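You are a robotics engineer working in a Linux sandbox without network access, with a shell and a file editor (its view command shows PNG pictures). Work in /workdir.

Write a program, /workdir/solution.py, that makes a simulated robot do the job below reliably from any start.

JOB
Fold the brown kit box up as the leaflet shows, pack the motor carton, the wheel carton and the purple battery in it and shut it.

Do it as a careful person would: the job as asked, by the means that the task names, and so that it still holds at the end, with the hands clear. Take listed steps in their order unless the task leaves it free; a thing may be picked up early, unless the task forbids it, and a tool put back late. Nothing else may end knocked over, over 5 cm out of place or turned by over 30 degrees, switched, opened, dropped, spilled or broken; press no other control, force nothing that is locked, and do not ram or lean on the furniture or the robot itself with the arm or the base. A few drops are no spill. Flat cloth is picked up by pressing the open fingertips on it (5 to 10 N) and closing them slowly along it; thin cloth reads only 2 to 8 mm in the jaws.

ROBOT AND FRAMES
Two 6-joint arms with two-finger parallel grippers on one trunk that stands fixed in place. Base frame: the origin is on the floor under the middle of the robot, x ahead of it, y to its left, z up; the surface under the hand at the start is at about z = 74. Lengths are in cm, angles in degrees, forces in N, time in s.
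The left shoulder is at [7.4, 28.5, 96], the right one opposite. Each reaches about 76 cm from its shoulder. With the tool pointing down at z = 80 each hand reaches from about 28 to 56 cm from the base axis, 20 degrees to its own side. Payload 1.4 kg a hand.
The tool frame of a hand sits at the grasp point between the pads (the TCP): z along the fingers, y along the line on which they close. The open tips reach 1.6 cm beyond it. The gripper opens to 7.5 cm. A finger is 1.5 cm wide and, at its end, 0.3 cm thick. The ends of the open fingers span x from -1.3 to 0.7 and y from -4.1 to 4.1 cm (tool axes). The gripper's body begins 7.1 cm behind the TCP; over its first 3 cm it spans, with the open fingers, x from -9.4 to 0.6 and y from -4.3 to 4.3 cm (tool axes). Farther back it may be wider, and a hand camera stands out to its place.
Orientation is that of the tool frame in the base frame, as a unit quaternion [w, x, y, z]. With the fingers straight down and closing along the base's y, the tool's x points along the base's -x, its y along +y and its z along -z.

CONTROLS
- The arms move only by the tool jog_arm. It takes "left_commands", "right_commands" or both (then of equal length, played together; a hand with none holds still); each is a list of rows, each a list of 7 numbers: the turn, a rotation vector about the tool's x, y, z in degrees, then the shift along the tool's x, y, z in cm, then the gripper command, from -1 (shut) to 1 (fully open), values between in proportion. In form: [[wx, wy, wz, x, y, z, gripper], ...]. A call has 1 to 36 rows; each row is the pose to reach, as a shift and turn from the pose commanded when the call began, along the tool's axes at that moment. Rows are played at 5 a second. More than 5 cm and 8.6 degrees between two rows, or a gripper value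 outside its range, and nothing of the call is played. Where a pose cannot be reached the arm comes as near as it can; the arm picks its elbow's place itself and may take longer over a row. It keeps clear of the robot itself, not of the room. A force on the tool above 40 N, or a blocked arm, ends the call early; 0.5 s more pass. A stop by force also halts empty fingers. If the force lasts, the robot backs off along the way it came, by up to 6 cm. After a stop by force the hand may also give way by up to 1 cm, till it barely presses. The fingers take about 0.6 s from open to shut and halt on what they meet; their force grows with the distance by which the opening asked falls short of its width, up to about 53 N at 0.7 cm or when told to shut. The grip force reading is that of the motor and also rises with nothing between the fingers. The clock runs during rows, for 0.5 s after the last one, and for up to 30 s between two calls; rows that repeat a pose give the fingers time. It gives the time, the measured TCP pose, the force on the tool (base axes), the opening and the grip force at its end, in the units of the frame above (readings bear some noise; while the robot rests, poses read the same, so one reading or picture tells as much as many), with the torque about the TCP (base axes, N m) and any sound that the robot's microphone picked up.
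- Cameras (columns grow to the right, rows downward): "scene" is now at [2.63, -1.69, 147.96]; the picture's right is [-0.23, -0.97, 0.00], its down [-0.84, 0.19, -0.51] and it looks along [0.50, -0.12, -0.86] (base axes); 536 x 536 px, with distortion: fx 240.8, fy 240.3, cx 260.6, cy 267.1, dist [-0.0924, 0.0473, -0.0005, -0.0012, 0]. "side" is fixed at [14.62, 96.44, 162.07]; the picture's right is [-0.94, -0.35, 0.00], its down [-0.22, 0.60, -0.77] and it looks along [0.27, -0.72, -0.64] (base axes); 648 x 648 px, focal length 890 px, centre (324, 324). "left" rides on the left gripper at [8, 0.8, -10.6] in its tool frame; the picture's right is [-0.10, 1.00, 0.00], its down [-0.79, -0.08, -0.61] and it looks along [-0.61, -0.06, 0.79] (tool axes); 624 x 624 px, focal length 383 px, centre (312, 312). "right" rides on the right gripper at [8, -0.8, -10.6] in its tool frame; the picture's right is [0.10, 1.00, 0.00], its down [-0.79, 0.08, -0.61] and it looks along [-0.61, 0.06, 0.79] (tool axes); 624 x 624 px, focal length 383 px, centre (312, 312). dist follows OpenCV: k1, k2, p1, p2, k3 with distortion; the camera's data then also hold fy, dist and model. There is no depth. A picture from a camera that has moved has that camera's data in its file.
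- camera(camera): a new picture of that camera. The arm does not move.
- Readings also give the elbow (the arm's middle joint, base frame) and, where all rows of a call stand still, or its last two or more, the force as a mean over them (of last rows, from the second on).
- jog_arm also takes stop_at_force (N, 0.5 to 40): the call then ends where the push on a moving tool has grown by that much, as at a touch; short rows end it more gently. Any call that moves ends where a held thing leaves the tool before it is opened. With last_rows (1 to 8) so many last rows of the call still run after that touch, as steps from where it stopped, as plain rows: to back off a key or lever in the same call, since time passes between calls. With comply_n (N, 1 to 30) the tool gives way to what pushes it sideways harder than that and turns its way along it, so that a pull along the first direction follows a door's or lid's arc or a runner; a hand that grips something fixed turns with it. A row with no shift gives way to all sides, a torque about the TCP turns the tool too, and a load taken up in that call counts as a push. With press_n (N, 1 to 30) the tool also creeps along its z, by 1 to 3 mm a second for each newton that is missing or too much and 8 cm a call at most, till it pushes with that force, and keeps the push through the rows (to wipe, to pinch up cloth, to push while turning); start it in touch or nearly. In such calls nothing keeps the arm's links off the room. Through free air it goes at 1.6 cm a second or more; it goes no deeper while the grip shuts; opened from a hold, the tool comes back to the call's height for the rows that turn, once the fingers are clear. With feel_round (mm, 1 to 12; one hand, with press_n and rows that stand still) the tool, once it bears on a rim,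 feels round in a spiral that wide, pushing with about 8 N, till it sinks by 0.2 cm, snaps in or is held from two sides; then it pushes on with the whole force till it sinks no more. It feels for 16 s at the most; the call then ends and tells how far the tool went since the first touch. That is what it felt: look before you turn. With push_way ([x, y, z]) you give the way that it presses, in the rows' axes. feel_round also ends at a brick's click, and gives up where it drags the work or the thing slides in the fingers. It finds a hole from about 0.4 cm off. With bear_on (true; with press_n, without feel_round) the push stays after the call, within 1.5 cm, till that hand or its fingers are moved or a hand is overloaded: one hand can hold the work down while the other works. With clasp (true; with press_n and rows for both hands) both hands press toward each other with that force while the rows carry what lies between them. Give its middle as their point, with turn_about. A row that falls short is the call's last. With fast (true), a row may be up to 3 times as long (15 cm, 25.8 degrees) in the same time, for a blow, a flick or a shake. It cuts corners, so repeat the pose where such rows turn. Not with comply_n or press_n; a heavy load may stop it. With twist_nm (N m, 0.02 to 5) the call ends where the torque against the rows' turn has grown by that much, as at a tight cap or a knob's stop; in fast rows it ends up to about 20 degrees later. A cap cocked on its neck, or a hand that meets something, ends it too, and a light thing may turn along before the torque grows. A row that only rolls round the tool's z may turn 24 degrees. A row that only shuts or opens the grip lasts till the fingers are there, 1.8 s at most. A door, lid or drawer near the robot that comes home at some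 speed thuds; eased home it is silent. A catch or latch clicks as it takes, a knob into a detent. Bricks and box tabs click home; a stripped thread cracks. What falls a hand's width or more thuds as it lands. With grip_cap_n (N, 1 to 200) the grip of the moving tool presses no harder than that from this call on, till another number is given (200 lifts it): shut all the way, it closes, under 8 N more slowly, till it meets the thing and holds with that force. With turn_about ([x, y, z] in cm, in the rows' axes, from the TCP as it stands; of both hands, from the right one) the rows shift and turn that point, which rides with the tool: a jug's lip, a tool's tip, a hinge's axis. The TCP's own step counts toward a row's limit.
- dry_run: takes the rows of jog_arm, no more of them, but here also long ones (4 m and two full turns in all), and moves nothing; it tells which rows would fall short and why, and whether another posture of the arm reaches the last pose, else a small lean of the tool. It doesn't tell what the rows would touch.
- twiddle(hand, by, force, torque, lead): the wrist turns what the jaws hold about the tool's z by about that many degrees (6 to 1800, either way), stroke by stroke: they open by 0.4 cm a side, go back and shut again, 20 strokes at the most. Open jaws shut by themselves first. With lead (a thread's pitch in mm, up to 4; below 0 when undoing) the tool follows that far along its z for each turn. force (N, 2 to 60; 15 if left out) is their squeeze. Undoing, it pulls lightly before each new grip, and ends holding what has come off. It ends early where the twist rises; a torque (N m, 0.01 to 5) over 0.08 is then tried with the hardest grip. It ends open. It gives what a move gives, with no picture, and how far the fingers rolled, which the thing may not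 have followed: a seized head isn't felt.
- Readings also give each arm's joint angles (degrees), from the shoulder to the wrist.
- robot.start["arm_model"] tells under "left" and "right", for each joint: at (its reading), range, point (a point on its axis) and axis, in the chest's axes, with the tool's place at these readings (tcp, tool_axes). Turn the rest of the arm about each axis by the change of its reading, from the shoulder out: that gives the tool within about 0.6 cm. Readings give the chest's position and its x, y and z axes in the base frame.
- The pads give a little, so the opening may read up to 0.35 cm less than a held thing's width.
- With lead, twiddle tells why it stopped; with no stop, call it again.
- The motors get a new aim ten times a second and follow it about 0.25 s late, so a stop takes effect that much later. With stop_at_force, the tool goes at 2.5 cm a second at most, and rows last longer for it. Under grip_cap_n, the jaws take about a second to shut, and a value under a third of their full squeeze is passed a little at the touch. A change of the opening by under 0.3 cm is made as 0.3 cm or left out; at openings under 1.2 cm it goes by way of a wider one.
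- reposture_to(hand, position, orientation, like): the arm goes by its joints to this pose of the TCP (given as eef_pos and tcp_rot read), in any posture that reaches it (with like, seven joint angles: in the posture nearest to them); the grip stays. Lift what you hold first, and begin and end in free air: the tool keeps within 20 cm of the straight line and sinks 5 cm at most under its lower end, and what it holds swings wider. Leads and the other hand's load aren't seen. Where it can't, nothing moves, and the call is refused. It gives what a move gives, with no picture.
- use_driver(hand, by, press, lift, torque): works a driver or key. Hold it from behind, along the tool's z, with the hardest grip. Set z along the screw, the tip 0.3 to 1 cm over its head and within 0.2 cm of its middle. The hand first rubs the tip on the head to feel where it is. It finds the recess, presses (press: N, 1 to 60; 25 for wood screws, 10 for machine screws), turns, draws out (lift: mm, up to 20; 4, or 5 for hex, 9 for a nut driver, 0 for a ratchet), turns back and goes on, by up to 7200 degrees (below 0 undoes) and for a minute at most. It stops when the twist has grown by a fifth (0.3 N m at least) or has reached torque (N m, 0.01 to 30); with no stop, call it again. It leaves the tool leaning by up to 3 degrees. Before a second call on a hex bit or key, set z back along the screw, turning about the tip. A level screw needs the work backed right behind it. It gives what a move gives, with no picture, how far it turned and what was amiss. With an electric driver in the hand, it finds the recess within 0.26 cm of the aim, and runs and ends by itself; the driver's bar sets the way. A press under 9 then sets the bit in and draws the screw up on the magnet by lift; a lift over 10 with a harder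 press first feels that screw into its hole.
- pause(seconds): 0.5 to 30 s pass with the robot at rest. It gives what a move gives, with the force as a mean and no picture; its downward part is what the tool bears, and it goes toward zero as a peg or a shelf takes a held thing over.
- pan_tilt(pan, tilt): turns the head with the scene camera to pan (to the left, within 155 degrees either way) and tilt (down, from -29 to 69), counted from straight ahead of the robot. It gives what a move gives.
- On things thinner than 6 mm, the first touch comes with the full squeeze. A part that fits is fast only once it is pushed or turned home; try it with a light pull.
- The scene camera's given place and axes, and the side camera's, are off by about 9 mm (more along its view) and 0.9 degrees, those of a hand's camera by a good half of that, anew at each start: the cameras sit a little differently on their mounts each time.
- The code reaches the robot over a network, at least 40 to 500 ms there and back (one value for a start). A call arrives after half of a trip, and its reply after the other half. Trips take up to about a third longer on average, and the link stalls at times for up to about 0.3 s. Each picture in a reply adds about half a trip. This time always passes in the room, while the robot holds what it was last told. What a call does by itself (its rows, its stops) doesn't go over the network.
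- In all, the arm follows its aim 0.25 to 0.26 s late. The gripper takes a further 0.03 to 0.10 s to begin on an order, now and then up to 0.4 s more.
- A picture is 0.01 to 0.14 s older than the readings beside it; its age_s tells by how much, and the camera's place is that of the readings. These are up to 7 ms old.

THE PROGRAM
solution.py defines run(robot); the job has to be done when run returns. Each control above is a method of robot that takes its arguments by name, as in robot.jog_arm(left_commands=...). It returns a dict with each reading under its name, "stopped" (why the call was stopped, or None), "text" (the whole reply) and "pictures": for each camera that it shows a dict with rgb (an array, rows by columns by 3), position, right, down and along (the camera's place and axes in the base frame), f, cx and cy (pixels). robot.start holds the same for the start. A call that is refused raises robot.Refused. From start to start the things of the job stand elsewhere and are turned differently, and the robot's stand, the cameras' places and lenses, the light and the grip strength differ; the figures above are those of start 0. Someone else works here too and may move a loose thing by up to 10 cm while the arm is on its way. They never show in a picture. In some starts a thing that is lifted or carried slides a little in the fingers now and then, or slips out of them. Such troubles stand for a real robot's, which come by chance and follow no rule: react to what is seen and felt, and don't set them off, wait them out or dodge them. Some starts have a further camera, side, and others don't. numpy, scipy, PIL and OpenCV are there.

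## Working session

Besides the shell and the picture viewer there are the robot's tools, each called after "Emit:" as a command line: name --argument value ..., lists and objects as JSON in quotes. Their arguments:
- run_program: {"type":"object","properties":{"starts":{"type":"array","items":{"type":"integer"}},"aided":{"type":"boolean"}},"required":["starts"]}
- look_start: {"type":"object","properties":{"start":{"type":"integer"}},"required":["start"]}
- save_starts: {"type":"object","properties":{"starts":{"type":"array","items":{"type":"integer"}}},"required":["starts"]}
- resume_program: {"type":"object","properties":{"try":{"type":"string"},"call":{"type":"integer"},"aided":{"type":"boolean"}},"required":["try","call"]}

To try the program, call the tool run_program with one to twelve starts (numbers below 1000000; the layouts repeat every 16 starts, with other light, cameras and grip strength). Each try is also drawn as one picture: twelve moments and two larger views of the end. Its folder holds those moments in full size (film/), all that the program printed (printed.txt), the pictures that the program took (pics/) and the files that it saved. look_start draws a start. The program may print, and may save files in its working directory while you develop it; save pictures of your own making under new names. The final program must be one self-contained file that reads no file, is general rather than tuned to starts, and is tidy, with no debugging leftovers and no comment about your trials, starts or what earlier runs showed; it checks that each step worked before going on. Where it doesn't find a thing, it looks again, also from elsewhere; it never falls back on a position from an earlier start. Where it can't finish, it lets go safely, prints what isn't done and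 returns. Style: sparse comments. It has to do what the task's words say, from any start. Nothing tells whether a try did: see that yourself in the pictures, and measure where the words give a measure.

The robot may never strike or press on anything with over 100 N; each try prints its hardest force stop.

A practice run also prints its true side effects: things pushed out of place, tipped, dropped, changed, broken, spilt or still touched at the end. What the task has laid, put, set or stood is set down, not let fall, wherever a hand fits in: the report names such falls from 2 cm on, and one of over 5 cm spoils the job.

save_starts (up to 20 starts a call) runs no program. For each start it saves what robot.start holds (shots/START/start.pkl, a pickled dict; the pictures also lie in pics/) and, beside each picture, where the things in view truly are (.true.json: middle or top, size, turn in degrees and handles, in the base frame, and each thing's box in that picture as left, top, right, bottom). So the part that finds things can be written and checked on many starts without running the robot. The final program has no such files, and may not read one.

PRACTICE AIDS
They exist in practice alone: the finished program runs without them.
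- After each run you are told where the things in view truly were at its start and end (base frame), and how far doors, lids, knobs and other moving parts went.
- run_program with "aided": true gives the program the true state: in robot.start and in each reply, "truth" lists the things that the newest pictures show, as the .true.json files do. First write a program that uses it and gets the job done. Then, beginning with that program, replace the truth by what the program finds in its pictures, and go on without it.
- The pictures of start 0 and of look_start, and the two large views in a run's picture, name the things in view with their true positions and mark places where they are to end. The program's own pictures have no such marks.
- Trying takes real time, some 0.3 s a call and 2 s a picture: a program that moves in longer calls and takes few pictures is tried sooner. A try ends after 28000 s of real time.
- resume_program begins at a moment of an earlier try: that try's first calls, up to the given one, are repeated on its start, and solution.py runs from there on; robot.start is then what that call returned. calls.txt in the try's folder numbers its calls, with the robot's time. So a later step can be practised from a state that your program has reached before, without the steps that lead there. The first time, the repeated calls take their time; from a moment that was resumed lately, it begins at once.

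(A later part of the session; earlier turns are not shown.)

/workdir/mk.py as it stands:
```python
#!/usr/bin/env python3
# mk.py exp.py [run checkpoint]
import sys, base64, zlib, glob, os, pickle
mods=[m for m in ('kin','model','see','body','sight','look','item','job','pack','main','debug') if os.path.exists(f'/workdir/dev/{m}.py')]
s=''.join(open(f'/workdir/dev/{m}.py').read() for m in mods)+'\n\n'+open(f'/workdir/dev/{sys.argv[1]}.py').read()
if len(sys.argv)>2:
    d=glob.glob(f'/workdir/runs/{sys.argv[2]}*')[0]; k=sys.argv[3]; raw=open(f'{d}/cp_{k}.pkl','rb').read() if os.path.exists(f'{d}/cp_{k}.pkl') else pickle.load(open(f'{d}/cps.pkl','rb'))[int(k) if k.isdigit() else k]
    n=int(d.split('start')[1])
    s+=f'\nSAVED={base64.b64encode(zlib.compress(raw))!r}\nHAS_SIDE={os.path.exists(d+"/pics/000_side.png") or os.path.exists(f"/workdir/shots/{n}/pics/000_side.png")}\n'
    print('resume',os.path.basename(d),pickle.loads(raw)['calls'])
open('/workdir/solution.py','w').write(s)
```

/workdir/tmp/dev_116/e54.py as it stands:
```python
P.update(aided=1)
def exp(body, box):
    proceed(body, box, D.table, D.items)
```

```bash
cd /workdir && cat dev/main.py dev/debug.py dev/e54.py
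```

```text
def shut(box):
    return slope(box) > 172 and box.angles['back wall'] > 80


def tray_place(body, box):
    """Where the blank should lie for the next fold, with room for the hands; None if it lies well."""
    near, far = box.angles['left side'], box.angles['right side']
    room = (-14, -20 if min(near, far) < 72 else -22.5), (np.interp(far, (35, 50, 75), (17, 15.5, 13.2)), 34)
    return body.table.spot(box, 38.5, 12, 8 if far < 72 and near < 12 else 13.5, *room)


def tray_step(body, box):
    """The next step while the front wall is not rolled over."""
    A, goal = box.angles, tray_place(body, box)
    if goal is not None:
        return tow if A['right side'] > 72 else drag, goal
    for side, start in (('right', start_far_side), ('left', start_near_side)):
        if A[side + ' side'] < 12:
            return start,
        if A[side + ' side'] < 86 - 3 * box.tries['bend side ' + side] and A[side + ' front ear'] < 45:
            return raise_side if A[side + ' side'] < 36 else bend_side, side
    for side in HANDS:
        if A[side + ' front ear'] < 78:
            return fold_front_ear, side
    return (start_front,) if A['front wall'] < 10 else (roll_front,)


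def lid_step(body, box):
    """The next step till the lid is ready to be shut."""
    A = box.angles
    if min(A['left back ear'], A['right back ear']) < 78:
        return fold_back_ears,
    for side in HANDS:
        if A[side + ' lid wing'] < 42:
            return (raise_back,) if slope(box) < 25 or A['lid flap'] > 30 else (fold_wing, side)
    for side in HANDS:
        if A[side + ' lid wing'] < 89.5:
            return press_wing, side
    if slope(box) < 25:
        return raise_back,
    if A['lid flap'] < 58:
        return fold_flap,


def packing_step(body, box, items):
    goal = body.table.spot(box, 38, 7, 11, (-12, -14), (14, 30))
    if goal is not None:
        return move_box, goal
    for item in items:
        if not item.packed(box):
            return pack, item, items
    return shut_lid,


def next_step(body, box, items):
    if box.angles['inner wall'] < 85:
        return tray_step(body, box)
    if body.clicks < 2 and box.tries['lock front'] < 2:
        return lock_front,
    if not shut(box):
        return lid_step(body, box) or packing_step(body, box, items)


def work(body):
    box = survey(body)
    items = [Item(name) for name in ITEMS]
    proceed(body, box, items)


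def proceed(body, box, items):
    while step := next_step(body, box, items):
        action, *arguments = step
        name = ' '.join([action.__name__.replace('_', ' ')] + [str(a) for a in arguments if isinstance(a, (str, Item))])
        box.tries[name] += 1
        box.shoves = box.shoves + 1 if action in (drag, tow, move_box) else 0
        if box.tries[name] > (20 if box.shoves else 8 if action is start_far_side else 5):
            raise Trouble(f'could not {name}')
        if begin_step(body, box, name, arguments, items): return  #DEV
        before, trouble = dict(box.angles), False
        try:
            action(body, box, *arguments)
        except Trouble as why:
            print(f'{name}: {why}')
            body.recover()
            box.move(*box.place)
            trouble = True
        views = look(body, box, before, trouble)
        if box.angles['lid flap'] > 45 and not shut(box):
            for item in items:
                if not item.sight(views, body.table) and box.tries['pack ' + item.name] < 3:
                    item.foot = None


import builtins, pickle, time, base64, zlib, traceback
np.set_printoptions(suppress=True, linewidth=220, precision=2)
_out = open('out.txt', 'w')
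def print(*a):
    builtins.print(*a, file=_out, flush=True)

class D:
    T, fresh, log, pics, calls, clock, last, cps = {}, [], [], [], 0, 0.0, None, {}

def _back():
    t = D.T['brown kit box']
    q = (V(*D.T['lid']['centre']) - t['centre']) @ rot(Z, t['yaw']) @ rot(X, t['tilt'])
    def miss(b):
        R, o = frames({'back wall': b, 'lid': D.T['lid']['now']})['lid']
        return np.linalg.norm((R @ V(0, 21.625, 0.15) + o - (0, 0, 0.15) - q)[1:])
    D.T['back wall'] = dict(D.T.get('back wall', {}), now=float(min(np.arange(-45, 100, 0.5), key=miss)))

def _note(r):
    for t in r.get('truth') or []:
        D.T[t['name'].replace('brown kit box ', '')] = t
    D.fresh = [t['name'].replace('brown kit box ', '') for t in r.get('truth') or []]
    if 'brown kit box' in D.fresh:
        _sides()
        if 'lid' in D.fresh and 'back wall' not in D.fresh: _back(); D.fresh.append('back wall')
    if 'clock' in r: D.clock = r['clock']
    if 'left_eef_pos' in r: D.last = r

_call = Body.call
def _logged(s, control, **kw):
    r = _call(s, control, **kw)
    D.calls += 1
    _note(r)
    D.log.append((D.calls, control, {k: v for k, v in r.items() if k not in ('pictures', 'truth', 'text')}))
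    if control == 'camera' and D.mock: D.pics.append({})
    elif control == 'camera':
        D.pics.append(dict(call=D.calls, cam=kw['camera'], pic=r['pictures'][kw['camera']], blind=getattr(s.arm.get(kw['camera']), 'blind', False)))
    else:
        for line in r['text'].split('\n'):
            k = line.split(':')[0]
            if not (k.startswith(('left_', 'right_', 'chest', 'head', 'clock')) or 'joints allow' in k or 'so far' in k):
                print('   !!', D.calls, line)
    return r
Body.call = _logged

def _sides():
    t = D.T['brown kit box']; R = rot(Z, t['yaw']) @ rot(X, t['tilt'] * (t['tilt'] > 1.5))
    for side, sg in (('left', -1), ('right', 1)):
        for e in (' front ear', ' back ear'):
            if side + ' side' not in D.fresh and side + e in D.fresh:
                q, a = (V(*D.T[side + e]['pivot']) - t['centre']) @ R, V(*D.T[side + e]['axis']) @ R
                a = a * np.sign(a[0] * (q[0] - sg * 9.15) + a[2] * q[2])
                D.T[side + ' side'] = dict(now=math.degrees(math.atan2(a[2], sg * a[0]))); D.fresh.append(side + ' side')

def true_box(box):
    t = D.T['brown kit box']
    tilt = t['tilt'] if t['tilt'] > 1.5 else 0
    box.move(*(V(*t['centre']) + rot(Z, t['yaw']) @ V(0, 8.8 * (1 - cos(tilt)) + 0.15 * sin(tilt), 0))[:2], t['yaw'], tilt)
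    for n in NAMES[1:]:
        if n in D.fresh and 'now' in D.T[n]: box.angles[n] = D.T[n]['now']

SHORT = {n: ''.join(w[0] for w in n.split()).upper() for n in NAMES}
SHORT.update({'lid': 'LID', 'lid flap': 'FLAP'})
def state(body, box, tag='', *hands):
    t = D.T.get('brown kit box')
    msg = f"[{D.calls} {D.clock:.0f}s] {tag}:"
    if t:
        d = box.local(V(*t['centre']) + (*D.gauge[:2], 0))
        msg += f" box {d[0]:.1f} {d[1]:.1f} {d[2]:.1f} y{(t['yaw'] + D.gauge[2] - box.place[2] + 180) % 360 - 180:.0f} t{t['tilt']:.0f} | " + ' '.join(f"{SHORT[n]} {D.T[n]['now']:.0f}" for n in NAMES if n in D.fresh and not (box.angles['inner wall'] > 85 and n in LOCKED and abs(D.T[n]['now'] - LOCKED[n]) < 4) and 'now' in D.T[n] and abs(D.T[n]['now']) > 2.5)
    f = lambda v: ','.join(f'{x:.1f}' for x in v)
    for h in hands:
        a = body.arm[h]
        msg += f" | {h[0]} {f(box.local(a.place()))} e {f((a.place() - a.aim.p) @ box.R)} F {','.join(f'{x:.0f}' for x in a.force() @ box.R)} g {a.gap:.1f}/{D.last[h + '_gripper_force']:.0f}"
    print(msg)
    D.cps[D.calls] = snapshot(body, box)

def snapshot(body, box):
    arms = {h: dict(vars(a), aim=dict(vars(a.aim)), table=None, blind=np.packbits(a.blind)) for h, a in body.arm.items()}
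    return pickle.dumps(dict(arms=arms, box=vars(box), calls=D.calls, T=D.T, gauge=D.gauge, clicks=body.clicks, head=body.head, table=D.table and vars(D.table), items=[vars(i) for i in D.items]))

def restore(robot):
    S = pickle.loads(zlib.decompress(base64.b64decode(SAVED)))
    body = Body.__new__(Body); body.robot = robot; body.arm = {}; body.head = S.get('head'); body.clicks = S.get('clicks', 0)
    for h, d in S['arms'].items():
        a = body.arm[h] = Arm.__new__(Arm); a.unsure = True; a.blind = False; a.table = None; a.lens = V(7.96, 0.78 * SIDE[h], -10.67); vars(a).update(d); a.aim = Aim(**d['aim'])
        if getattr(a.blind, 'dtype', 0) == np.uint8: a.blind = np.unpackbits(a.blind).reshape(624, 624) > 0 if len(a.blind) > 1 else False
    box = Box(0, 0, 0); vars(box).update(S['box']); box.tries = collections.Counter(box.tries)
    D.calls, D.T, D.gauge = S['calls'], S['T'], S.get('gauge', np.zeros(3))
    D.table = Table.__new__(Table); vars(D.table).update(S.get('table') or dict(edge=23, things=np.zeros((0, 2))))
    if not hasattr(D.table, 'foot'): D.table.foot = np.full(len(Table.ys), D.table.things[D.table.things[:, 1] > 0, 0].min(initial=61))
    if len(D.table.foot) < len(Table.ys): D.table.foot = np.r_[D.table.foot, np.full(len(Table.ys) - len(D.table.foot), 200)]
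    body.use(D.table)
    D.items = [Item(n) for n in ITEMS]
    for i, d in zip(D.items, S.get('items', ())): vars(i).update(d)
    if 'lid' in D.T: _back()
    if type(robot).__name__ == 'Mock': robot.resume(body, D.T)
    return body, box

def begin(robot):
    body = Body(robot)
    D.items = [Item(n) for n in ITEMS]
    if MOCK(body):
        for h in HANDS: body.settle(h, PARKED[h])
        box = Box(0, 0, 0); true_box(box); D.table = Table.__new__(Table); vars(D.table).update(robot.table)
        body.use(D.table)
    else:
        box = survey(body); D.table = body.table
        print('edge', D.table.edge, 'end', D.table.end, 'foot', D.table.foot[60::20], [a.offset.round(1) for a in body.arm.values()])
    if D.T: t = D.T['brown kit box']; D.gauge = box.place - (*t['centre'][:2], t['yaw']); print('gauge', D.gauge)
    return body, box

def run(robot):
    _note(robot.start); D.mock = type(robot).__name__ == 'Mock'
    D.side = 'side' in robot.start.get('pictures', {}) or globals().get('HAS_SIDE')
    body = None
    try:
        body, box = restore(robot) if 'SAVED' in globals() else begin(robot)
        if type(robot).__name__ == 'Mock': robot.body, robot.box = body, box
        D.box = box
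        exp(body, box)
    except Trouble as e:
        print('FAILED', e, [f'{f.name}:{f.lineno}' for f in traceback.extract_tb(e.__traceback__)][1:4])
        if body: state(body, box, 'at failure', *HANDS)
    finally:
        pickle.dump((D.log, D.pics, D.looks), open('log.pkl', 'wb'))
        pickle.dump(D.cps, open('cps.pkl', 'wb'))

MOCK = lambda body: type(body.robot).__name__ == 'Mock'
D.table, D.items, D.looks, D.step, D.gauge = None, [], [], '', np.zeros(3)

def begin_step(body, box, name, arguments, items):
    D.step = name
    box.tries[name] -= 1; D.cps[D.calls] = snapshot(body, box); box.tries[name] += 1
    print(f'## {D.calls} {name}', *[np.round(a, 1) for a in arguments if isinstance(a, (float, int, np.ndarray))])
    return any(name.startswith(k) for k in P.get('stop', ()))

_view = Body.view
def _viewed(s, camera):
    v = _view(s, camera); v.seen = list(D.fresh); v.index = len(D.pics) - 1; D.pics[-1]['pose'] = v.p, v.R
    return v
Body.view = _viewed

def keep(box, kind, views):
    D.fresh = list({n for v in views for n in v.seen})
    D.looks.append(dict(kind=kind, step=D.step, call=D.calls, pics=[v.index for v in views], box=pickle.loads(pickle.dumps(vars(box))), items=[dict(vars(i)) for i in D.items],
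                        truth={n: D.T[n] for n in D.fresh}, gauge=D.gauge))

def note_look(body, box, found, quality, views):
    keep(box, 'box', views); D.box = box
    t = found.moved(*found.place)
    if D.T: true_box(t); t.move(*(t.place + D.gauge))
    locked = found.angles['inner wall'] > 85 and t.angles['inner wall'] > 85
    show = lambda n, a, b: f"{SHORT[n]} {a:.0f}" + (f"(TRUE {b:.0f})" if abs(a - b) > 5.5 else '')
    print(f"[{D.calls} {D.clock:.0f}s] look q {quality:.2f} at {found.place.round(1)} moved {(found.place - box.place).round(1)}" + (f" ERR {(found.place - t.place).round(1)}" if off(found, t.place, 1.5, 2) else ''),
          ' '.join(show(n, a, t.angles[n]) for n, a in found.angles.items() if max(abs(a), abs(t.angles[n])) > 5.5 and not (locked and n in LOCKED)))

def note_item(item, fill, x, size, views):
    if len(views) < 3: keep(D.box, item.name, views)
    t = D.T.get(item.name)
    if len(views) > 2 and not item.laid and (not fill or tuple(size) == ITEMS[item.name]): return
    print(f'     sight {item.name} {fill:.2f}', *([x[:2].round(1), round(20 * x[2]), size if tuple(size) != ITEMS[item.name] else ''] if fill else []), *(['err', (x[:2] - t['centre'][:2] - D.gauge[:2]).round(1), round((20 * x[2] - t['yaw'] - D.gauge[2] + 45) % 90 - 45), 'z', t['foot_top_z'], 't', t['tilt']] if t and fill else []))

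_look, _sight = look, Item.sight
def look(body, box, before, trouble):
    if not MOCK(body): return _look(body, box, before, trouble)
    take_views(body, box, (5, -7))
def _sighted(s, views, table):
    if not D.mock: return _sight(s, views, table)
    if s.foot is None and views: t = D.T[s.name]; s.foot, s.yaw = V(*t['centre'][:2], 74.3), t['yaw']
    return 1 if s.foot is not None else 0
Item.sight = _sighted
P.update(aided=1)
def exp(body, box):
    proceed(body, box, D.items)
```

```bash
cd /workdir && cat dev/kin.py dev/model.py dev/body.py
```

```text
import collections
import contextlib
import itertools
import math
import re

import cv2
import numpy as np
from scipy.fft import fft2, ifft2
from scipy.optimize import least_squares, minimize
from scipy.spatial.transform import Rotation as Rot

X, Y, Z = np.eye(3)
DOWN = np.diag([-1.0, 1.0, -1.0])
HANDS = ('left', 'right')
SIDE = {'left': 1.0, 'right': -1.0}
LIMITS = np.array([[-148, 173], [-56, 118], [35, 175], [-88, 88], [2, 178], [-118, 118]], float)
V = lambda *a: np.array(a, float)


def quat_R(q):
    return Rot.from_quat([q[1], q[2], q[3], q[0]]).as_matrix()


def R_quat(R):
    q = Rot.from_matrix(R).as_quat()
    return [float(v) for v in (q[3], q[0], q[1], q[2])]


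def unit(v):
    v = np.asarray(v, float)
    return v / np.linalg.norm(v)


def rot(axis, deg):
    return cv2.Rodrigues(unit(axis) * math.radians(deg))[0]


def rotvec(R):
    return np.degrees(Rot.from_matrix(R).as_rotvec())


TOOL0 = np.array([[0, 0, 1.0], [0, 1, 0], [-1, 0, 0]])


def fk(h, q, links=False):
    s = SIDE[h]
    R1 = rot(Z, -s * q[0])
    sh = V(6, 30 * s, 96) + R1 @ V(2, 0, 0)
    el = sh + R1 @ rot(Y, q[1]) @ V(0, 0, 26.4)
    R3 = R1 @ rot(Y, q[1] + q[2] - 90)
    j4 = el + R3 @ V(24.5, 0, 6)
    R4 = R3 @ rot(Y, q[3])
    w = j4 + R4 @ V(7.4, 0, 0)
    R = R4 @ rot(Z, s * (q[4] - 90)) @ rot(X, -s * q[5]) @ TOOL0
    p = w + R @ V(4.4, 0, 16.63)
    return (p, R, (sh, el, j4, w, R4)) if links else (p, R)


def ik(h, p, R):
    s = SIDE[h]
    w = p - R @ V(4.4, 0, 16.63) - V(6, 30 * s, 96)
    yaw = math.degrees(math.atan2(w[1], w[0]))
    Rl = rot(Z, -yaw) @ R
    z = Rl[:, 2]
    side = math.degrees(math.asin(np.clip(z[1], -1, 1)))
    pitch = math.atan2(-z[2], z[0])
    r = math.hypot(w[0], w[1]) - 2 - 7.4 * math.cos(pitch)
    u = w[2] + 7.4 * math.sin(pitch)
    a, b, d = 26.4, math.hypot(24.5, 6), math.hypot(r, u)
    if d > a + b - 0.05 or d < 5:
        return None
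    q2 = 90 - math.degrees(math.atan2(u, r) + math.acos((a * a + d * d - b * b) / (2 * a * d)))
    q3 = 180 - math.degrees(math.acos((a * a + b * b - d * d) / (2 * a * b))) + math.degrees(math.atan2(6, 24.5))
    pitch = math.degrees(pitch)
    M = (rot(Y, pitch) @ rot(Z, side)).T @ Rl @ TOOL0.T
    roll = math.degrees(math.atan2(M[2, 1], M[1, 1]))
    return V(-s * yaw, q2, q3, pitch + 90 - q2 - q3, 90 + s * side, -s * roll)


def margin(h, p, R):
    q = ik(h, p, R)
    return -99.0 if q is None else float(min((q - LIMITS[:, 0]).min(), (LIMITS[:, 1] - q).min()))


def jacobian(h, q):
    p, R = fk(h, q)
    J = np.zeros((6, 6))
    for j in range(6):
        p2, R2 = fk(h, q + 0.01 * np.eye(6)[j])
        J[:3, j] = (p2 - p) / 0.01
        J[3:, j] = rotvec(R2 @ R.T) / 0.01
    return J


def turned(vector):
    return cv2.Rodrigues(np.radians(np.asarray(vector, float)))[0]


def tool(z, x):
    """The tool's axes with the fingers along z and the camera's side towards x."""
    z = unit(z)
    x = unit(np.asarray(x, float) - z * (z @ x))
    return np.column_stack([x, np.cross(z, x), z])

# The kit box in its own frame: u across, v towards the lid, w up, from the middle of the floor's underside.
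CARD = 0.3


def _panels():
    both = lambda half: half + [(-u, v) for u, v in half[::-1]]
    P = {
        'floor': (None, None, both([(9.15, -8.65), (9.15, 8.62)])),
        'front wall': ('floor', (0, -8.65, 0, -1), both([(9.22, -13.45), (9.22, -8.65)])),
        'wall top': ('front wall', (0, -13.45, 0, -1), both([(8.85, -14.15), (8.85, -13.45)])),
        'inner wall': ('wall top', (0, -14.15, 0, -1), both([(3.2, -18.6), (3.4, -19.0), (6.6, -19.0), (6.8, -18.6), (8.6, -18.6), (8.8, -14.15)])),
        'back wall': ('floor', (0, 8.62, 0, 1), both([(9.15, 8.62), (9.15, 13.5)])),
        'lid': ('back wall', (0, 13.5, 0, 1), both([(8.7, 13.5), (8.7, 29.75)])),
        'lid flap': ('lid', (0, 29.75, 0, 1), both([(8.2, 29.75), (7.0, 33.7)])),
    }
    for name, s in (('left', -1), ('right', 1)):
        m = lambda pts: [(s * u, v) for u, v in pts][::s]
        P[name + ' side'] = ('floor', (s * 9.15, 0, s, 0), m([(9.15, -8.3), (13.95, -8.3), (13.95, 8.33), (9.15, 8.33)]))
        P[name + ' front ear'] = (name + ' side', (0, -8.3, 0, -1), m([(9.4, -14.2), (12.7, -14.2), (13.7, -12.3), (13.7, -8.3), (9.4, -8.3)]))
        P[name + ' back ear'] = (name + ' side', (0, 8.33, 0, 1), m([(9.4, 8.33), (13.7, 8.33), (13.7, 12.0), (12.7, 13.8), (9.4, 13.8)]))
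        P[name + ' lid wing'] = ('lid', (s * 8.7, 0, s, 0), m([(8.7, 14.1), (9.8, 14.5), (11.4, 16.15), (12.65, 18.4), (12.65, 27.5), (8.7, 29.0)]))
    return {n: (p, h, np.array(q, float)) for n, (p, h, q) in P.items()}


PANELS = _panels()
NAMES = list(PANELS)
SLOTS = [np.array([(s * 3.15, -8.25), (s * 3.15, -7.72), (s * 6.85, -7.72), (s * 6.85, -8.25)][::s]) for s in (-1, 1)]


def frames(angles):
    """For each panel the turn and shift that take it from the flat blank to its place. Angles may be arrays."""
    F = {'floor': (np.eye(3), np.zeros(3))}
    for n, (parent, hinge, _) in PANELS.items():
        if parent:
            R, t = F[parent]
            u, v, du, dv = hinge
            at, K = V(u, v, CARD / 2), np.array([[0, 0, -du], [0, 0, -dv], [du, dv, 0]])
            a = np.radians(angles.get(n, 0.0))[..., None, None]
            H = np.eye(3) + np.sin(a) * K + (1 - np.cos(a)) * (K @ K)
            F[n] = R @ H, t + (R @ (at - H @ at)[..., None])[..., 0]
    return F


def _sites(step=1.3):
    """Short pieces of the cut edges and creases: panel, middle, half length as a vector, and the child for a crease."""
    out = []
    for k, (n, (parent, hinge, poly)) in enumerate(PANELS.items()):
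        for ring in [poly] + (SLOTS if n == 'floor' else []):
            for a, b in zip(ring, np.roll(ring, -1, 0)):
                length = np.linalg.norm(b - a)
                count = max(1, round(length / step))
                for i in range(count if length > 0.8 else 0):
                    mid = a + (b - a) * (i + 0.5) / count
                    on = [c for c, (p, h, _) in PANELS.items() if n in (c, p) and h and abs((mid - h[:2]) @ h[2:]) < 0.01]
                    if n not in on:
                        out.append((k, *mid, CARD / 2, *((b - a) / count / 2), 0, NAMES.index(on[0]) if on else -1))
    out = np.array(out)
    return out[:, 0].astype(int), out[:, 1:4], out[:, 4:7], out[:, 7].astype(int)


SITE_PANEL, SITE_AT, SITE_HALF, SITE_CHILD = _sites()


def inside(poly, q):
    a, b = poly[:, None], np.roll(poly, -1, 0)[:, None]
    with np.errstate(divide='ignore', invalid='ignore'):
        cross = ((a[..., 1] > q[:, 1]) != (b[..., 1] > q[:, 1])) & (
            q[:, 0] < a[..., 0] + (q[:, 1] - a[..., 1]) * (b[..., 0] - a[..., 0]) / (b[..., 1] - a[..., 1]))
    return cross.sum(0) % 2 == 1


def hidden(F, eye, P, slack=0.5):
    """Which of the points P some panel hides from the eye."""
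    out, far = False, np.linalg.norm(P - eye, axis=-1)
    for n, (R, t) in F.items():
        e, q = np.broadcast_arrays((eye - t)[..., None, :] @ R, (P - t[..., None, :]) @ R)
        with np.errstate(divide='ignore', invalid='ignore'):
            s = (CARD / 2 - e[..., 2]) / (q[..., 2] - e[..., 2])
        cut = (s > 0) & ((1 - s) * far > slack) & (abs(q[..., 2] - CARD / 2) > 0.2)
        if cut.any():
            cut[cut] = inside(PANELS[n][2], e[cut][:, :2] + (q[cut] - e[cut])[:, :2] * s[cut][:, None])
        out = out | cut
    return out


TABLE = 74.0
OPEN = 7.5
TIP = V(0, 0, 1.6)
SLACK = V(0.26, 1.25, 0.76, 0.71, 0.70, 0.63)  # degrees that friction keeps each joint short of its command
STIFF = V(80, 80, 80, 10, 10, 10)  # N m per radian
BULK = V(1.8, 1.8, 1.8, 1.8, 3, 4.5, 3.5, 3.7, 4, 5, 3.5)
STAND = V(16, 89.3)  # front and top of the plate that the arms stand on
MAST = V(3, 5)  # half depth and half width of the post that bears the head
FLEX = 0.1  # share of a joint's give under load that its reading does not show


class Trouble(Exception):
    pass


class Aim:
    """A true pose of the tool, given by the place p of its point `at`, with the opening and the force to exert there."""
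    def __init__(s, p, R, gap=0.0, F=(0, 0, 0), at=TIP):
        s.p, s.R, s.gap, s.F, s.at = np.array(p, float), R, gap, np.array(F, float), np.array(at, float)

    @property
    def tcp(s):
        return s.p - s.R @ s.at

    def but(s, **changes):
        return Aim(**{**vars(s), **changes})

    def on(s, at):
        return s.but(p=s.tcp + s.R @ at, at=at)

    def shifted(s, *d):
        return s.but(p=s.p + np.ravel(d))

    def eased(s, shift=0.0):
        return s.but(p=s.p + shift, F=np.zeros(3))

    def about(s, point, axis, degrees):
        turn = rot(axis, degrees)
        return s.but(p=point + turn @ (s.p - point), R=turn @ s.R)

    def towards(s, other, t):
        mix = lambda a, b: a + (b - a) * t
        return Aim(mix(s.p, other.p), s.R @ turned(rotvec(s.R.T @ other.R) * t), mix(s.gap, other.gap), mix(s.F, other.F), mix(s.at, other.at))


class Arm:
    """One arm, with the measured errors of its joints and of its camera's mount."""
    def __init__(s, name, reading):
        s.name = name
        s.offset, s.mount, s.blind, s.table = np.zeros(6), np.zeros(6), False, None
        s.slack, s.sag, s.lags = SLACK.copy(), np.zeros(6), []
        s.read(reading)
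        s.rest()
        s.lens = s.eye(View(reading['pictures'][name]))[0]

    def read(s, reading):
        q = ik(s.name, np.array(reading[s.name + '_eef_pos'], float), quat_R(reading[s.name + '_tcp_rot']))
        s.q = np.delete(reading[s.name + '_joint angles'], 2) if q is None else q
        s.gap = reading[s.name + '_finger_gap']

    def rest(s):
        s.sent, s.way, s.unsure = s.q, np.zeros(6), True
        s.aim = Aim(*fk(s.name, s.q + s.offset), s.gap, at=np.zeros(3)).on(TIP)

    def strain(s):
        """Degrees by which the load keeps each joint from its command."""
        return s.sent + s.sag - s.q - s.way * s.slack

    def pose(s):
        return fk(s.name, s.q + s.offset - FLEX * s.strain())

    def place(s, at=None):
        p, R = s.pose()
        return p + R @ (s.aim.at if at is None else at)

    def joints(s, aim):
        q = ik(s.name, aim.tcp, aim.R)
        return None if q is None else q - s.offset

    def room(s, aim):
        """Degrees left to the nearest joint limit."""
        q = s.joints(aim)
        return -99.0 if q is None else min((q - LIMITS[:, 0]).min(), (LIMITS[:, 1] - q).min())

    def margin(s, aim):
        """The room in the joints, or less if camera or wrist come near the robot itself, the leaflet or the wall."""
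        room = s.room(aim)
        if room < 1:
            return room - 50
        balls = s.bulk(aim)
        gaps = np.minimum(*(np.linalg.norm(np.maximum(beyond, 0), axis=1) for beyond in (balls[:, ::2] - STAND, abs(balls[:, :2]) - MAST)))
        if s.table:
            gaps = np.minimum(gaps, s.table.clearance(balls))
        return min(room, 4 * (gaps - BULK).min())

    def free(s, aim, room=6):
        return s.margin(aim) > room

    def bulk(s, aim):
        """The middles of balls with the radii BULK that stand for fingers, camera, gripper, wrist and forearm."""
        p, axes, (_, elbow, bend, wrist, R) = fk(s.name, s.joints(aim), True)
        fingers = [(x, y * aim.gap, z) for x, z in ((-1.5, -3), (-6, -6)) for y in (-0.5, 0.5)]
        hand = p + np.array(fingers + [(8, 0, -11), (-4.4, 0, -9), (-4.4, 0, -13)]) @ axes.T
        return np.vstack([hand, wrist, wrist + 5.5 * R[:, 2], bend, 0.7 * bend + 0.3 * elbow])

    def reachable(s, aim, room=4):
        """The aim, with the fingers tipped outward, upright or inward as far as the arm needs it."""
        axes = np.cross(aim.p - (6, 30 * SIDE[s.name], 0), Z), np.cross(Z, aim.R[:, 2]) + 1e-6, Y
        best = -50, aim
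        for tip, axis in itertools.product(range(25), axes):
            tipped = aim.but(R=rot(axis, tip) @ aim.R)
            margin = s.margin(tipped)
            if margin > room:
                return tipped
            if margin - tip / 8 > best[0]:
                best = margin - tip / 8, tipped
        return best[1]

    def levers(s, q, at):
        J = jacobian(s.name, q + s.offset)
        return 0.573 * J[:3].T + np.cross(J[3:].T, fk(s.name, q + s.offset)[1] @ at / 100)

    def commands(s, aims):
        """Joint commands that reach the aims against friction and press with their force."""
        before, way, out = s.joints(s.aim), s.way, []
        for aim in (s.reachable(a, 1.5) for a in aims):
            if s.room(aim) < 1.0:
                raise Trouble(f'the {s.name} hand cannot reach {aim.p.round(1)}')
            q = s.joints(aim)
            way, before = np.clip(way + (q - before) / 0.15, -1, 1), q
            push = np.degrees(s.levers(q, aim.at) @ aim.F / STIFF) * (1 + FLEX) if aim.F.any() else 0
            out.append((np.clip(q + way * s.slack - s.sag + push, LIMITS[:, 0] + 0.3, LIMITS[:, 1] - 0.3), way, aim))
        return out

    def learn(s):
        """Refits friction and sag from where the arm has come to rest in free air."""
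        s.lags.append((s.way, s.q - s.sent + s.way * SLACK))
        way, lag = map(np.array, zip(*s.lags[-30:]))
        for j in range(6):
            A = np.c_[-way[:, j], np.ones(len(way))] * (abs(way[:, j, None]) > 0.9)
            more, s.sag[j] = np.linalg.solve(A.T @ A + np.diag([0.7, 1.5]), A.T @ lag[:, j])
            s.slack[j] = SLACK[j] + more

    def force(s):
        """The force exerted at the aim's point, from the joints' springs less their friction."""
        torque = STIFF * np.radians(s.strain())
        w = 1 / (STIFF * np.radians(s.slack))
        return np.linalg.lstsq(s.levers(s.q, s.aim.at) * w[:, None], torque * w, rcond=None)[0]

    def eye(s, view):
        """The pose of the view's camera on the tool, by the last readings."""
        p, R = fk(s.name, s.q)
        return R.T @ (view.p - p), R.T @ view.R

    def camera(s, q, eye, offset=None, mount=None):
        p, R = fk(s.name, q + (s.offset if offset is None else offset))
        mount = s.mount if mount is None else mount
        return p + R @ (eye[0] + mount[:3]), R @ turned(mount[3:]) @ eye[1]


class Body:
    def __init__(s, robot):
        s.robot, s.head, s.table, s.clicks = robot, None, None, 0
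        s.arm = {h: Arm(h, robot.start) for h in HANDS}

    def use(s, table):
        s.table = table
        for arm in s.arm.values():
            arm.table = table

    def call(s, control, **arguments):
        try:
            reply = getattr(s.robot, control)(**arguments)
        except s.robot.Refused as why:
            raise Trouble(f'{control} was refused: {why}')
        s.clicks += sum(line.count('click') for line in reply['text'].splitlines() if line.startswith('heard'))
        for arm in s.arm.values():
            if arm.name + '_eef_pos' in reply:
                arm.read(reply)
        return reply

    def settle(s, hand, aim):
        """Goes to the aim through free air, and so learns the commanded pose anew."""
        arm = s.arm[hand]
        before, goal = arm.q, arm.joints(aim)
        if goal is None:
            raise Trouble(f'the {hand} hand cannot reach {aim.p.round(1)}')
        p, R = fk(hand, goal)
        s.call('reposture_to', hand=hand, position=p.tolist(), orientation=R_quat(R))
        arm.sent, arm.way, arm.unsure = goal, np.clip((goal - before) / SLACK, -1, 1), False
        arm.aim = Aim(*arm.pose(), arm.aim.gap, at=np.zeros(3)).on(TIP)

    def recover(s, hands=HANDS):
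        """Draws the hands back from whatever they touch."""
        hands = [h for h in hands if s.arm[h].unsure or s.arm[h].aim.p[2] < TABLE + 19.5]
        rows = {h + '_commands': [[0, 0, 0, 0, 0, -back, min(s.arm[h].gap + 1.5, OPEN) / 3.75 - 1] for back in (0, 0, 2, 4, 6)] for h in hands}
        if rows:
            s.call('jog_arm', **rows, grip_cap_n=200)
        for h in hands:
            arm = s.arm[h]
            for shift in (0, 2, 5), (4, 4, 4), (2, 9, 8):
                arm.rest()
                with contextlib.suppress(Trouble):
                    s.settle(h, arm.reachable(arm.aim.shifted(V(1, SIDE[h], 1) * shift)))
                    break

    def go(s, step=2.0, turn=4.5, rows=1, hold=0, by_joints=False, **options):
        """Moves the named hands together through an aim or a list of aims each."""
        goals = {h: options.pop(h) for h in HANDS if h in options}
        goals = {h: [s.arm[h].aim, *map(s.arm[h].reachable, g if isinstance(g, list) else [g])] for h, g in goals.items()}
        paths = {h: [] for h in goals}
        for k in range(max(map(len, goals.values())) - 1):
            legs = {h: (g[min(k, len(g) - 1)], g[min(k + 1, len(g) - 1)]) for h, g in goals.items()}
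            n = max(max(np.linalg.norm(b.tcp - a.tcp) / step, np.linalg.norm(rotvec(a.R.T @ b.R)) / turn,
                        np.linalg.norm(b.F - a.F) / 2.5, rows) for a, b in legs.values())
            for h, (a, b) in legs.items():
                shares = np.linspace(0, 1, math.ceil(n) + 1)[1:]
                if by_joints:
                    q0, q1 = ik(h, a.tcp, a.R), ik(h, b.tcp, b.R)
                    if q1 is None:
                        raise Trouble(f'the {h} hand cannot reach {b.p.round(1)}')
                    paths[h] += [Aim(*fk(h, q0 + (q1 - q0) * t), b.gap, at=np.zeros(3)).on(b.at) for t in shares]
                else:
                    paths[h] += [a.towards(b, t) for t in shares]
        return s.play({h: p + p[-1:] * hold for h, p in paths.items()}, **options)

    def play(s, paths, **options):
        """Plays the aims row by row. Something sliding out of the fingers ends a call, and the rest is then played."""
        hands = list(paths)
        now, plan = [(s.arm[h].sent,) for h in hands], []
        for k, row in enumerate(zip(*[s.arm[h].commands(paths[h]) for h in hands])):
            poses = [(fk(h, a[0]), fk(h, b[0])) for h, a, b in zip(hands, now, row)]
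            n = math.ceil(max(max(np.linalg.norm(a[0] - b[0]) / 4.6, np.linalg.norm(rotvec(a[1].T @ b[1])) / 8.0, 1) for a, b in poses))
            plan += [(k, [(a[0] + (b[0] - a[0]) * (i + 1) / n, *b[1:]) for a, b in zip(now, row)]) for i in range(n)]
            now = row
        size = math.ceil(len(plan) / math.ceil(len(plan) / 36))
        for first in range(0, len(plan), size):
            numbers, part = zip(*plan[first:first + size])
            commands = {}
            for k, h in enumerate(hands):
                p0, R0 = fk(h, s.arm[h].sent)
                rows = [(*fk(h, row[k][0]), row[k][2].gap) for row in part]
                commands[h + '_commands'] = [[*rotvec(R0.T @ R).tolist(), *(R0.T @ (p - p0)).tolist(), float(np.clip(gap / 3.75 - 1, -1, 1))]
                                             for p, R, gap in rows]
            reply = s.call('jog_arm', **commands, **options)
            for h, last in zip(hands, part[-1]):
                s.arm[h].sent, s.arm[h].way, s.arm[h].aim = last
            if reply['stopped'] or 'out of reach' in reply['text']:
                paths = {h: paths.get(h, [arm.aim] * len(paths[hands[0]])) for h, arm in s.arm.items()}
                for arm in s.arm.values():
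                    arm.rest()
                row = re.search(r'row (\d+)', reply['stopped'] or '')
                if not row or 'left the tool' not in reply['stopped']:
                    raise Trouble(reply['stopped'] or 'a move fell short')
                done = numbers[min(int(row.group(1)), len(part)) - 1]
                return s.play({h: p[done + 1:] or p[-1:] for h, p in paths.items()}, **options)
        return reply

    def swing(s, **goals):
        s.go(step=3.0, turn=5.5, hold=2, by_joints=True, **goals)
        for h in goals:
            arm = s.arm[h]
            if arm.unsure or abs(arm.strain()).max() > 2:
                s.settle(h, arm.aim)
            else:
                arm.learn()

    def view(s, camera):
        """A picture from a camera that has come to rest."""
        arm = s.arm.get(camera)
        for _ in range(5):
            view = cardish(View(s.call('camera', camera=camera)['pictures'][camera]))
            if not arm or np.linalg.norm(arm.eye(view)[0] - arm.lens) < 0.4:
                break
            s.call('pause', seconds=3)
        view.arm, view.blind = arm, np.array(arm.blind if arm else False)
        view.free *= ~view.blind
        if arm:
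            view.q, view.eye = arm.q, arm.eye(view)
            view.p, view.R = arm.camera(view.q, view.eye)
        elif s.head:
            view.p, view.R = s.head
        return view
```

```bash
cd /workdir && ./mk.py e54 && wc -l solution.py
```

```text
2091 solution.py
```

```bash
cd /workdir && sed -n 1,300p dev/job.py
```

```text
OTHER = {'left': 'right', 'right': 'left'}
WORKER = {'left': 'right', 'right': 'left'}  # the hand that folds each side wall
P = {}  #DEV
SLIP = 1.15  # the fingertips travel that much farther than the card they drag
LOCKED = {'front wall': 89.5, 'wall top': 84.2, 'inner wall': 95.5, 'left side': 91, 'right side': 91, 'left front ear': 89.6, 'right front ear': 89.6}
sin, cos = lambda a: math.sin(math.radians(a)), lambda a: math.cos(math.radians(a))


class Crease:
    """A crease in the box's frame at a place along it, with the way out along the flat panel and the way it folds."""
    def __init__(s, box, name, along, length):
        parent, hinge, _ = PANELS[name]
        R, t = frames(box.angles)[parent]
        n = V(*hinge[2:], 0)
        s.o = R @ (V(hinge[0], hinge[1], CARD / 2) + abs(np.cross(n, Z)) * along) + t
        s.n, s.up, s.length, s.name = R @ n, R @ Z, length, name
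        s.t = np.cross(s.n, s.up)

    def way(s, angle):
        return s.n * cos(angle) + s.up * sin(angle)

    def at(s, angle, radius=None):
        """A point on the outer face of the panel, folded that far."""
        return s.o + s.way(angle) * (radius or s.length) - s.way(angle + 90) * CARD / 2


def leaning(hand, degrees, out=0):
    """The fingers lean away from the other hand and close across the box."""
    return tool(V(math.tan(math.radians(out)), -SIDE[hand] * math.tan(math.radians(degrees)), -1), SIDE[hand] * Y)


def drag(body, box, goal):
    """Slides the blank under a fingertip of each hand, a limited way towards the goal."""
    table = body.table
    middle = lambda place: V(*Box(*place).at(0, 7.4, 0)[:2], place[2])
    here, way = middle(box.place), middle(goal) - middle(box.place)
    way[2] = (way[2] + 180) % 360 - 180
    way[2] = np.clip(way[2], -36, 36)
    span = np.abs(np.array([(12, 20), (8, 26.5)]) @ [abs(cos(here[2] + way[2])), abs(sin(here[2] + way[2]))]).max()
    if span > 21:
        way[0] = np.clip(table.things[abs(table.things[:, 1] - here[1]) < 14, 0].min(initial=80) - 30, table.edge + 8, 42) - here[0]
    way[:2] *= min(1, 12 / max(np.linalg.norm(way[:2]), 1))
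    stages = [Box(*(m[:2] - rot(Z, m[2])[:2, 1] * 7.4), m[2]) for m in (here + way * t for t in np.linspace(0, SLIP, 5))]
    spots = [(u, v) for u in (-4, 0, 4) for v in (-6, 0, 6, 12, 18, 24)]
    spots += [(u, v) for u in (-11.5, 11.5) for v in (-4, 4) if abs(box.place[2]) > 45]
    choices = {}
    for h in HANDS:
        R = tool(V(0.15, -0.3 * SIDE[h], -1), -X)
        tracks = [[Aim(b.at(*spot, CARD), R) for b in stages] for spot in spots]
        choices[h] = [t for t in tracks if all(a.p[0] > table.edge + 2 and body.arm[h].free(body.arm[h].reachable(a, 7)) for a in t[::2])]
    merit = lambda pair: min(24, *(a.p[1] - b.p[1] for a, b in zip(*pair))) + 0.2 * min(20, *(body.arm[h].room(a) for h, t in zip(HANDS, pair) for a in t[::4]))
    pair = max(itertools.product(*choices.values()), key=merit, default=None)
    if pair is None:
        raise Trouble('the blank is out of reach')
    paths = {}
    for h, track in zip(HANDS, pair):
        a, b = track[0], track[-1]
        pull = 7 * (0.5 * (b.p - a.p) / max(np.linalg.norm(b.p - a.p), 1) - Z)
        paths[h] = [a.shifted(7 * Z), a, a.but(F=-7 * Z), *(t.but(F=pull) for t in track), b.but(F=pull), b.but(F=-7 * Z), b, b.shifted(4 * Z)]
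    body.swing(**{h: p[0] for h, p in paths.items()})
    body.go(**{h: p[1:-2] for h, p in paths.items()}, step=1)
    box.move(*(box.place + (stages[-1].place - box.place) / SLIP))
    state(body, box, 'dragged', *HANDS)  #DEV
    body.go(**{h: p[-2:] for h, p in paths.items()}, step=1)


def holder(box, hand, u, v, lean=40, turn=0, gap=4.0):
    """The aim that sets a hand on the card and presses it down lightly."""
    return box.aim((u, v, CARD), rot(Z, turn) @ leaning(hand, lean), gap, -9 * Z, V(0.6, 0, 1.6))


def push(body, hand, aims, hold, press=18, **options):
    """One hand goes through the aims while the other holds the card down against it; both end with a light load."""
    held = [hold.but(F=-press * Z - a.F * (0.6, 0.6, 0)) for a in aims[:-1]]
    body.go(**{hand: aims, OTHER[hand]: held + [hold]}, **options)


def land(body, hand, aims, hold):
    """Brings one hand down through the aims and sets the other on the card."""
    body.swing(**{hand: aims[0].eased(5 * Z), OTHER[hand]: hold.eased(5 * Z)})
    body.go(**{hand: aims, OTHER[hand]: [hold.eased(), hold]}, step=1.2)


def leave(body, rise=6):
    body.go(**{h: [a.aim.eased(), a.aim.eased(rise * Z)] for h, a in body.arm.items()}, step=1.5)


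def start_far_side(body, box, along=2.9):
    """Starts the far wall's crease by pushing on the edge of its back ear: bent up, the ear is a lever."""
    c, gap = Crease(box, 'right side', 8.33, 4.55), 5.0
    R = rot(c.t, -8) @ leaning('left', 32)
    pad = V(0.6, np.sign(R[:, 1] @ c.n) * gap / 2, 1.6)

    def aim(wall, ear, inward, across, below=0.0):
        edge = c.at(wall) + along * (Y * cos(ear) + c.way(wall + 90) * sin(ear))
        return box.aim(edge - below * Z, R, gap, c.way(wall + 90) * across - c.way(wall) * inward, pad)
    hold = holder(box, 'right', -6.5, 7.3 + along, 35, -40)
    out = box.R @ c.n
    beside = aim(0, 0, 0, -2).shifted(0.6 * out)
    engage = [aim(0, 0, 4, -4)] + [aim(0, 0, 8, -5)] * 3 + [aim(0, 0, 8, -1)]
    land(body, 'left', [beside.eased(Z), beside], hold)
    state(body, box, 'landed', 'left')  #DEV
    if box.angles['right back ear'] < 12:
        push(body, 'left', engage + [aim(3, 7, 7, 1), aim(8, 24, 6, 2), aim(10, 50, 5, 2), aim(10, 50, 0, 0).shifted(Z)], hold, step=0.7)
        state(body, box, 'ear', 'left')  #DEV
        body.go(left=[aim(10, 50, 0, 0).shifted(2 * out + Z), beside.eased(Z + 0.3 * out), beside], step=1.2)
        state(body, box, 'again', 'left')  #DEV
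    sweep = [aim(wall, ear, 9.5, 2.2, 0.5) for wall, ear in ((6, 20), (12, 32), (20, 42), (30, 45), (45, 45), (45, 45))]
    push(body, 'left', engage + sweep + [aim(35, 45, 0, 0).shifted(out)], hold, step=0.6)
    state(body, box, 'start', 'left')  #DEV
    body.go(left=aim(25, 45, 0, 0).shifted(2.5 * out), right=[hold.eased(), hold.eased(V(0, -3, 3))])
    leave(body)
    box.angles.update({'right side': 16, 'right back ear': 18})


def raise_side(body, box, side):
    """Sweeps a started side wall up with a pad against its edge, far enough to be gripped."""
    hand, name = WORKER[side], side + ' side'
    s = SIDE[hand]
    c = Crease(box, name, 2.5 * s, 4.8)
    first = box.angles[name]
    depth = min(c.at(first)[2], 1.3)

    def aim(a):
        gap = np.interp(a, (20, 45, 70), (6, 3.2, 2.4))
        R = rot(c.t, -4 if s > 0 else -12) @ leaning(hand, 32, np.interp(a, (20, 60), (8, 16)) if s > 0 else 0)
        slope = min(np.interp(a - first, (0, 12), (-25 if first < 16 else -5, 14)), 90 - a)
        force = c.way(180 - slope) * np.interp(a, (25, 50, 90, 110), (8, 6.5, 6.5, 7.5))
        return box.aim(c.at(a) - Z * np.interp(a, (40, 90), (depth, 1.3)), R, gap, force, V(0.6, np.sign(R[:, 1] @ c.n) * gap / 2, 1.6))
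    hold = holder(box, OTHER[hand], -5 * s, -2.2 * s, 38, -25 if s > 0 else -5)
    beside = aim(first).eased(0.7 * box.R @ c.n)
    land(body, hand, [beside.shifted(Z), beside], hold)
    angles = np.r_[first, first, np.arange(first, 45, 4), np.arange(50, 111, 10), 110, 110]
    push(body, hand, [aim(a) for a in angles] + [aim(95).eased()], hold, step=0.9)
    state(body, box, 'sweep', hand)  #DEV
    body.go(**{hand: [aim(a).eased() for a in (80, 65, 50)]})
    leave(body)
    box.angles[name] = 50


def wall_grip(box, side, angle, v=7.9, lean=22, tilt=0.0, hand='left'):
    """A hand shut on a side wall, with the floor tilted up about the near crease."""
    wall, near = Crease(box, side + ' side', v, 4.8), Crease(box, 'left side', v, 4.8)
    foot = near.o + rot(wall.t, tilt) @ (wall.o - near.o)
    return box.aim(foot + wall.way(angle) * 2.3, rot(wall.t, angle - 90) @ leaning(hand, lean), 0, -2 * Z, V(0.6, 0, 1.6))


def take_wall(body, box, side, angle, hand='left', **where):
    """The jaws come down astride a leaning wall and draw it upright; only under a force limit do they follow it that far."""
    grip, now = wall_grip(box, side, angle, hand=hand, **where), box.angles[side + ' side']
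    out, low = 4.8 * cos(now), max(4.8 * sin(now) - 2.5, 0.6)
    around = grip.eased(box.R @ V(-SIDE[side] * (out / 2 - 2.3 * cos(angle) - 0.1), 0, low - 2.3)).but(gap=abs(out) + 3.5)
    body.swing(**{OTHER[hand]: overlook(box, OTHER[hand]).shifted(0, -9 * SIDE[hand], 0)})
    body.swing(**{hand: around.shifted(7 * Z)})
    body.go(**{hand: around}, step=1)
    body.go(**{hand: around.but(gap=abs(out) + 1)}, rows=2)
    body.go(**{hand: grip}, hold=3, grip_cap_n=50)
    body.go(**{hand: grip}, grip_cap_n=200)
    state(body, box, 'pinched', hand)  #DEV
    if not pinching(body, hand):
        raise Trouble(f'the {side} side was missed')
    return grip


def set_crease(body, seconds=30):
    """A crease that is held shut for a while springs back less."""
    body.call('pause', seconds=seconds)


def bend_side(body, box, side):
    """Bends a side wall far over with the wrist, so that it springs back to upright. The box is turned as the wrist needs it."""
    hand, top = WORKER[side], 152 + 2 * SIDE[side]
    arm, where = body.arm[hand], dict(hand=hand, v=2.5 * SIDE[hand], lean=10 if hand == 'left' else 41)

    def roll(change):
        b = box.moved(*(box.place + change))
        grips = (wall_grip(b, side, a, **where).but(F=-4 * Z) for a in np.arange(top - 64, top + 1, 4))
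        fits = not change.any() or body.table.gap(b.place, (-14, -19), (10, 34)) > 0 and b.place[0] > body.table.edge + 7
        return list(itertools.takewhile(lambda grip: arm.free(grip, 3), grips)) if fits else []
    changes = [V(x, 0, yaw) for x, yaw in itertools.product((0, -2, 2, 4), (0, -4, -8, -12, -16, 5))]
    over = max(map(roll, sorted(changes, key=lambda c: abs(c) @ (1, 0, 0.4))), key=len)
    upright = take_wall(body, box, side, 88, **where)
    body.go(**{hand: [upright, *over]}, hold=2)
    state(body, box, f'over {top - 68 + 4 * len(over):.0f}', hand)  #DEV
    set_crease(body)
    state(body, box, 'held', hand)  #DEV
    body.go(**{hand: [*over[::-1], upright]})
    let_go(body, hand, 3.5)
    box.angles.update({side + ' side': 88, side + ' front ear': -15, side + ' back ear': -15 if side == 'left' else -4})


def tow(body, box, goal):
    """Moves the box by its far wall."""
    where = dict(v=2.5, lean=15)
    take_wall(body, box, 'right', 88, **where)
    beyond = goal + np.clip(goal - box.place, -0.4, 0.4)
    body.go(left=[wall_grip(b, 'right', 88, **where) for b in box.way_to(beyond)], hold=2)
    box.move(*goal)
    let_go(body, 'left')


def let_go(body, hand, gap=3.0):
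    aim = body.arm[hand].aim.eased()
    body.go(**{hand: [aim, aim.but(gap=gap), aim.but(gap=gap), aim.but(gap=gap).shifted(-6 * aim.R[:, 2])]}, rows=2)


def pinching(body, hand):
    return 0.1 < body.arm[hand].gap < 0.5


def start_near_side(body, box, tilt=70):
    """Holds the near wall on the table and swings the rest of the blank up about its crease."""
    hold = box.aim((-10.9, -3, CARD), leaning('right', 20, np.interp(box.place[0], (34.5, 37), (5, 12))), 0, -15 * Z, V(0.6, 0, 1.6))
    take_wall(body, box, 'right', 90)
    body.swing(right=hold.eased(5 * Z))
    body.go(right=[hold.eased(), hold.but(F=-9 * Z)], step=1.2)
    swing = [wall_grip(box, 'right', 90 + t / 3, tilt=t).eased() for t in np.linspace(0, tilt, 8)]
    body.go(left=swing, right=hold, hold=4)
    state(body, box, 'tilted', *HANDS)  #DEV
    body.go(left=swing[:2:-1], right=hold)
    body.go(right=[hold.eased(), hold.eased(V(-2, -3, 5))], step=1.2)
    body.go(left=swing[2::-1])
    state(body, box, 'down', *HANDS)  #DEV
    let_go(body, 'left')
    box.angles['left side'] = 28


def swing_ear(body, box, name, top=168):
    """Swings an ear in over the floor with a shut hand, well past square so that it stays there."""
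    hand = 'right' if 'front' in name else 'left'
    first = box.angles[name]
    c = Crease(box, name, 0, 4.2)
    c.o = c.o + c.t * (2.0 - c.o[2]) / c.t[2]
    R = leaning(hand, 31)

    def aim(a, push=1.5, clear=0.0):
        towards = c.way(a + 90)
        reach = max((R @ V(x, y, 0)) @ towards for x in (0.6, -1.6) for y in (0.6, -0.6))
        return box.aim(c.at(a) - towards * (reach + clear), R, 0, towards * push, V(0, 0, 1.6))
    beside = aim(first, 0, 2.0)
    body.swing(**{hand: beside.shifted(7 * Z)})
    body.go(**{hand: beside}, step=1.2)
    body.go(**{hand: [aim(a) for a in np.r_[np.arange(first, top, 12), top, top, top]]}, step=1.2)
    state(body, box, 'ear', hand)  #DEV
    body.go(**{hand: [aim(a, 0) for a in np.linspace(top, 75, 5)] + [aim(75, 0).shifted(7 * Z)]}, step=1.5)
    box.angles[name] = 90


def flatten(body, box, name):
    """Presses the front or back wall down on the table, since the ears pass only just above it."""
    hand, c = 'right' if 'front' in name else 'left', Crease(box, name, 0, 4.2)
    down = [box.aim(c.at(a) + CARD * Z, tool(V(0.3, -0.2 * SIDE[hand], -1), -X)) for a in np.linspace(box.angles[name], 0, 3)]
    body.swing(**{hand: down[0].shifted(8 * Z)})
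    body.go(**{hand: down + [down[-1].but(F=-11 * Z)] * 6 + [down[-1], down[-1].shifted(8 * Z)]}, step=1.2)
    box.angles[name] = 0


def fold_front_ear(body, box, side):
    if box.angles['front wall'] > 8 or box.tries['fold front ear ' + side] > 1:
        flatten(body, box, 'front wall')
    take_wall(body, box, side, 82, v=5.5, lean=32)
    swing_ear(body, box.folded({side + ' side': 82}), side + ' front ear')
    body.go(left=wall_grip(box, side, 94, v=5.5, lean=32), hold=2)
    let_go(body, 'left')
    box.angles.update({side + ' side': 88, side + ' front ear': 90})


def start_front(body, box, tilt=38):
    """Holds the front wall on the table and swings the rest of the box up about its crease."""
    hold = box.aim((2, -12.0, CARD), leaning('right', 36, 6), 0, -13 * Z, V(0.6, 0, 1.6))
    grip = take_wall(body, box, 'right', 90, v=5.5, lean=36)
    body.swing(right=hold.eased(8 * Z))
    body.go(right=[hold.eased(), hold.but(F=-9 * Z)], step=1.2)
    swing = [grip.eased().about(box.at(0, -8.65, 0), box.R @ X, t) for t in np.linspace(0, tilt, 6)]
    body.go(left=swing, right=hold, hold=3)
    state(body, box, 'tilted', *HANDS)  #DEV
    body.go(left=swing[:2:-1], right=hold)
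    body.go(right=[hold.eased(), hold.eased(V(0, -5, 8))], step=1.2)
    body.go(left=swing[2::-1] + [grip])
    state(body, box, 'down', *HANDS)  #DEV
    let_go(body, 'left')
    box.angles['front wall'] = 18


def on_flap(box, wall, top, inner, radius, force=0.0, slope=None, room=None, lean=20):
    """The right hand's inner fingertip on the inner wall; with room, the outer one stands that far from the front wall."""
    c = Crease(box.folded({'front wall': wall, 'wall top': top}), 'inner wall', 0, 4.45)
    front, total = Crease(box, 'front wall', 0, 4.8), wall + top + inner
    R = rot(X, lean) @ tool(V(0.04, 0, -1), -X)
    across = R[:, 1] * np.sign(R[1, 1])
    facing = inner + max(80 - total, 0)
    tip = c.at(inner) - (4.45 - radius) * c.way(facing)
    normal = front.way(wall + 90)
    gap = 0.0 if room is None else np.clip(((tip - front.at(wall)) @ normal + room) / (across @ normal), 0, OPEN)
    along = c.way(facing + 90) if slope is None else Y * cos(slope) + Z * sin(slope)
    return box.aim(tip, R, gap, along * force, V(-0.2, np.sign(R[1, 1]) * (gap / 2 + 0.3 * (total < 160)), 1.6))
```

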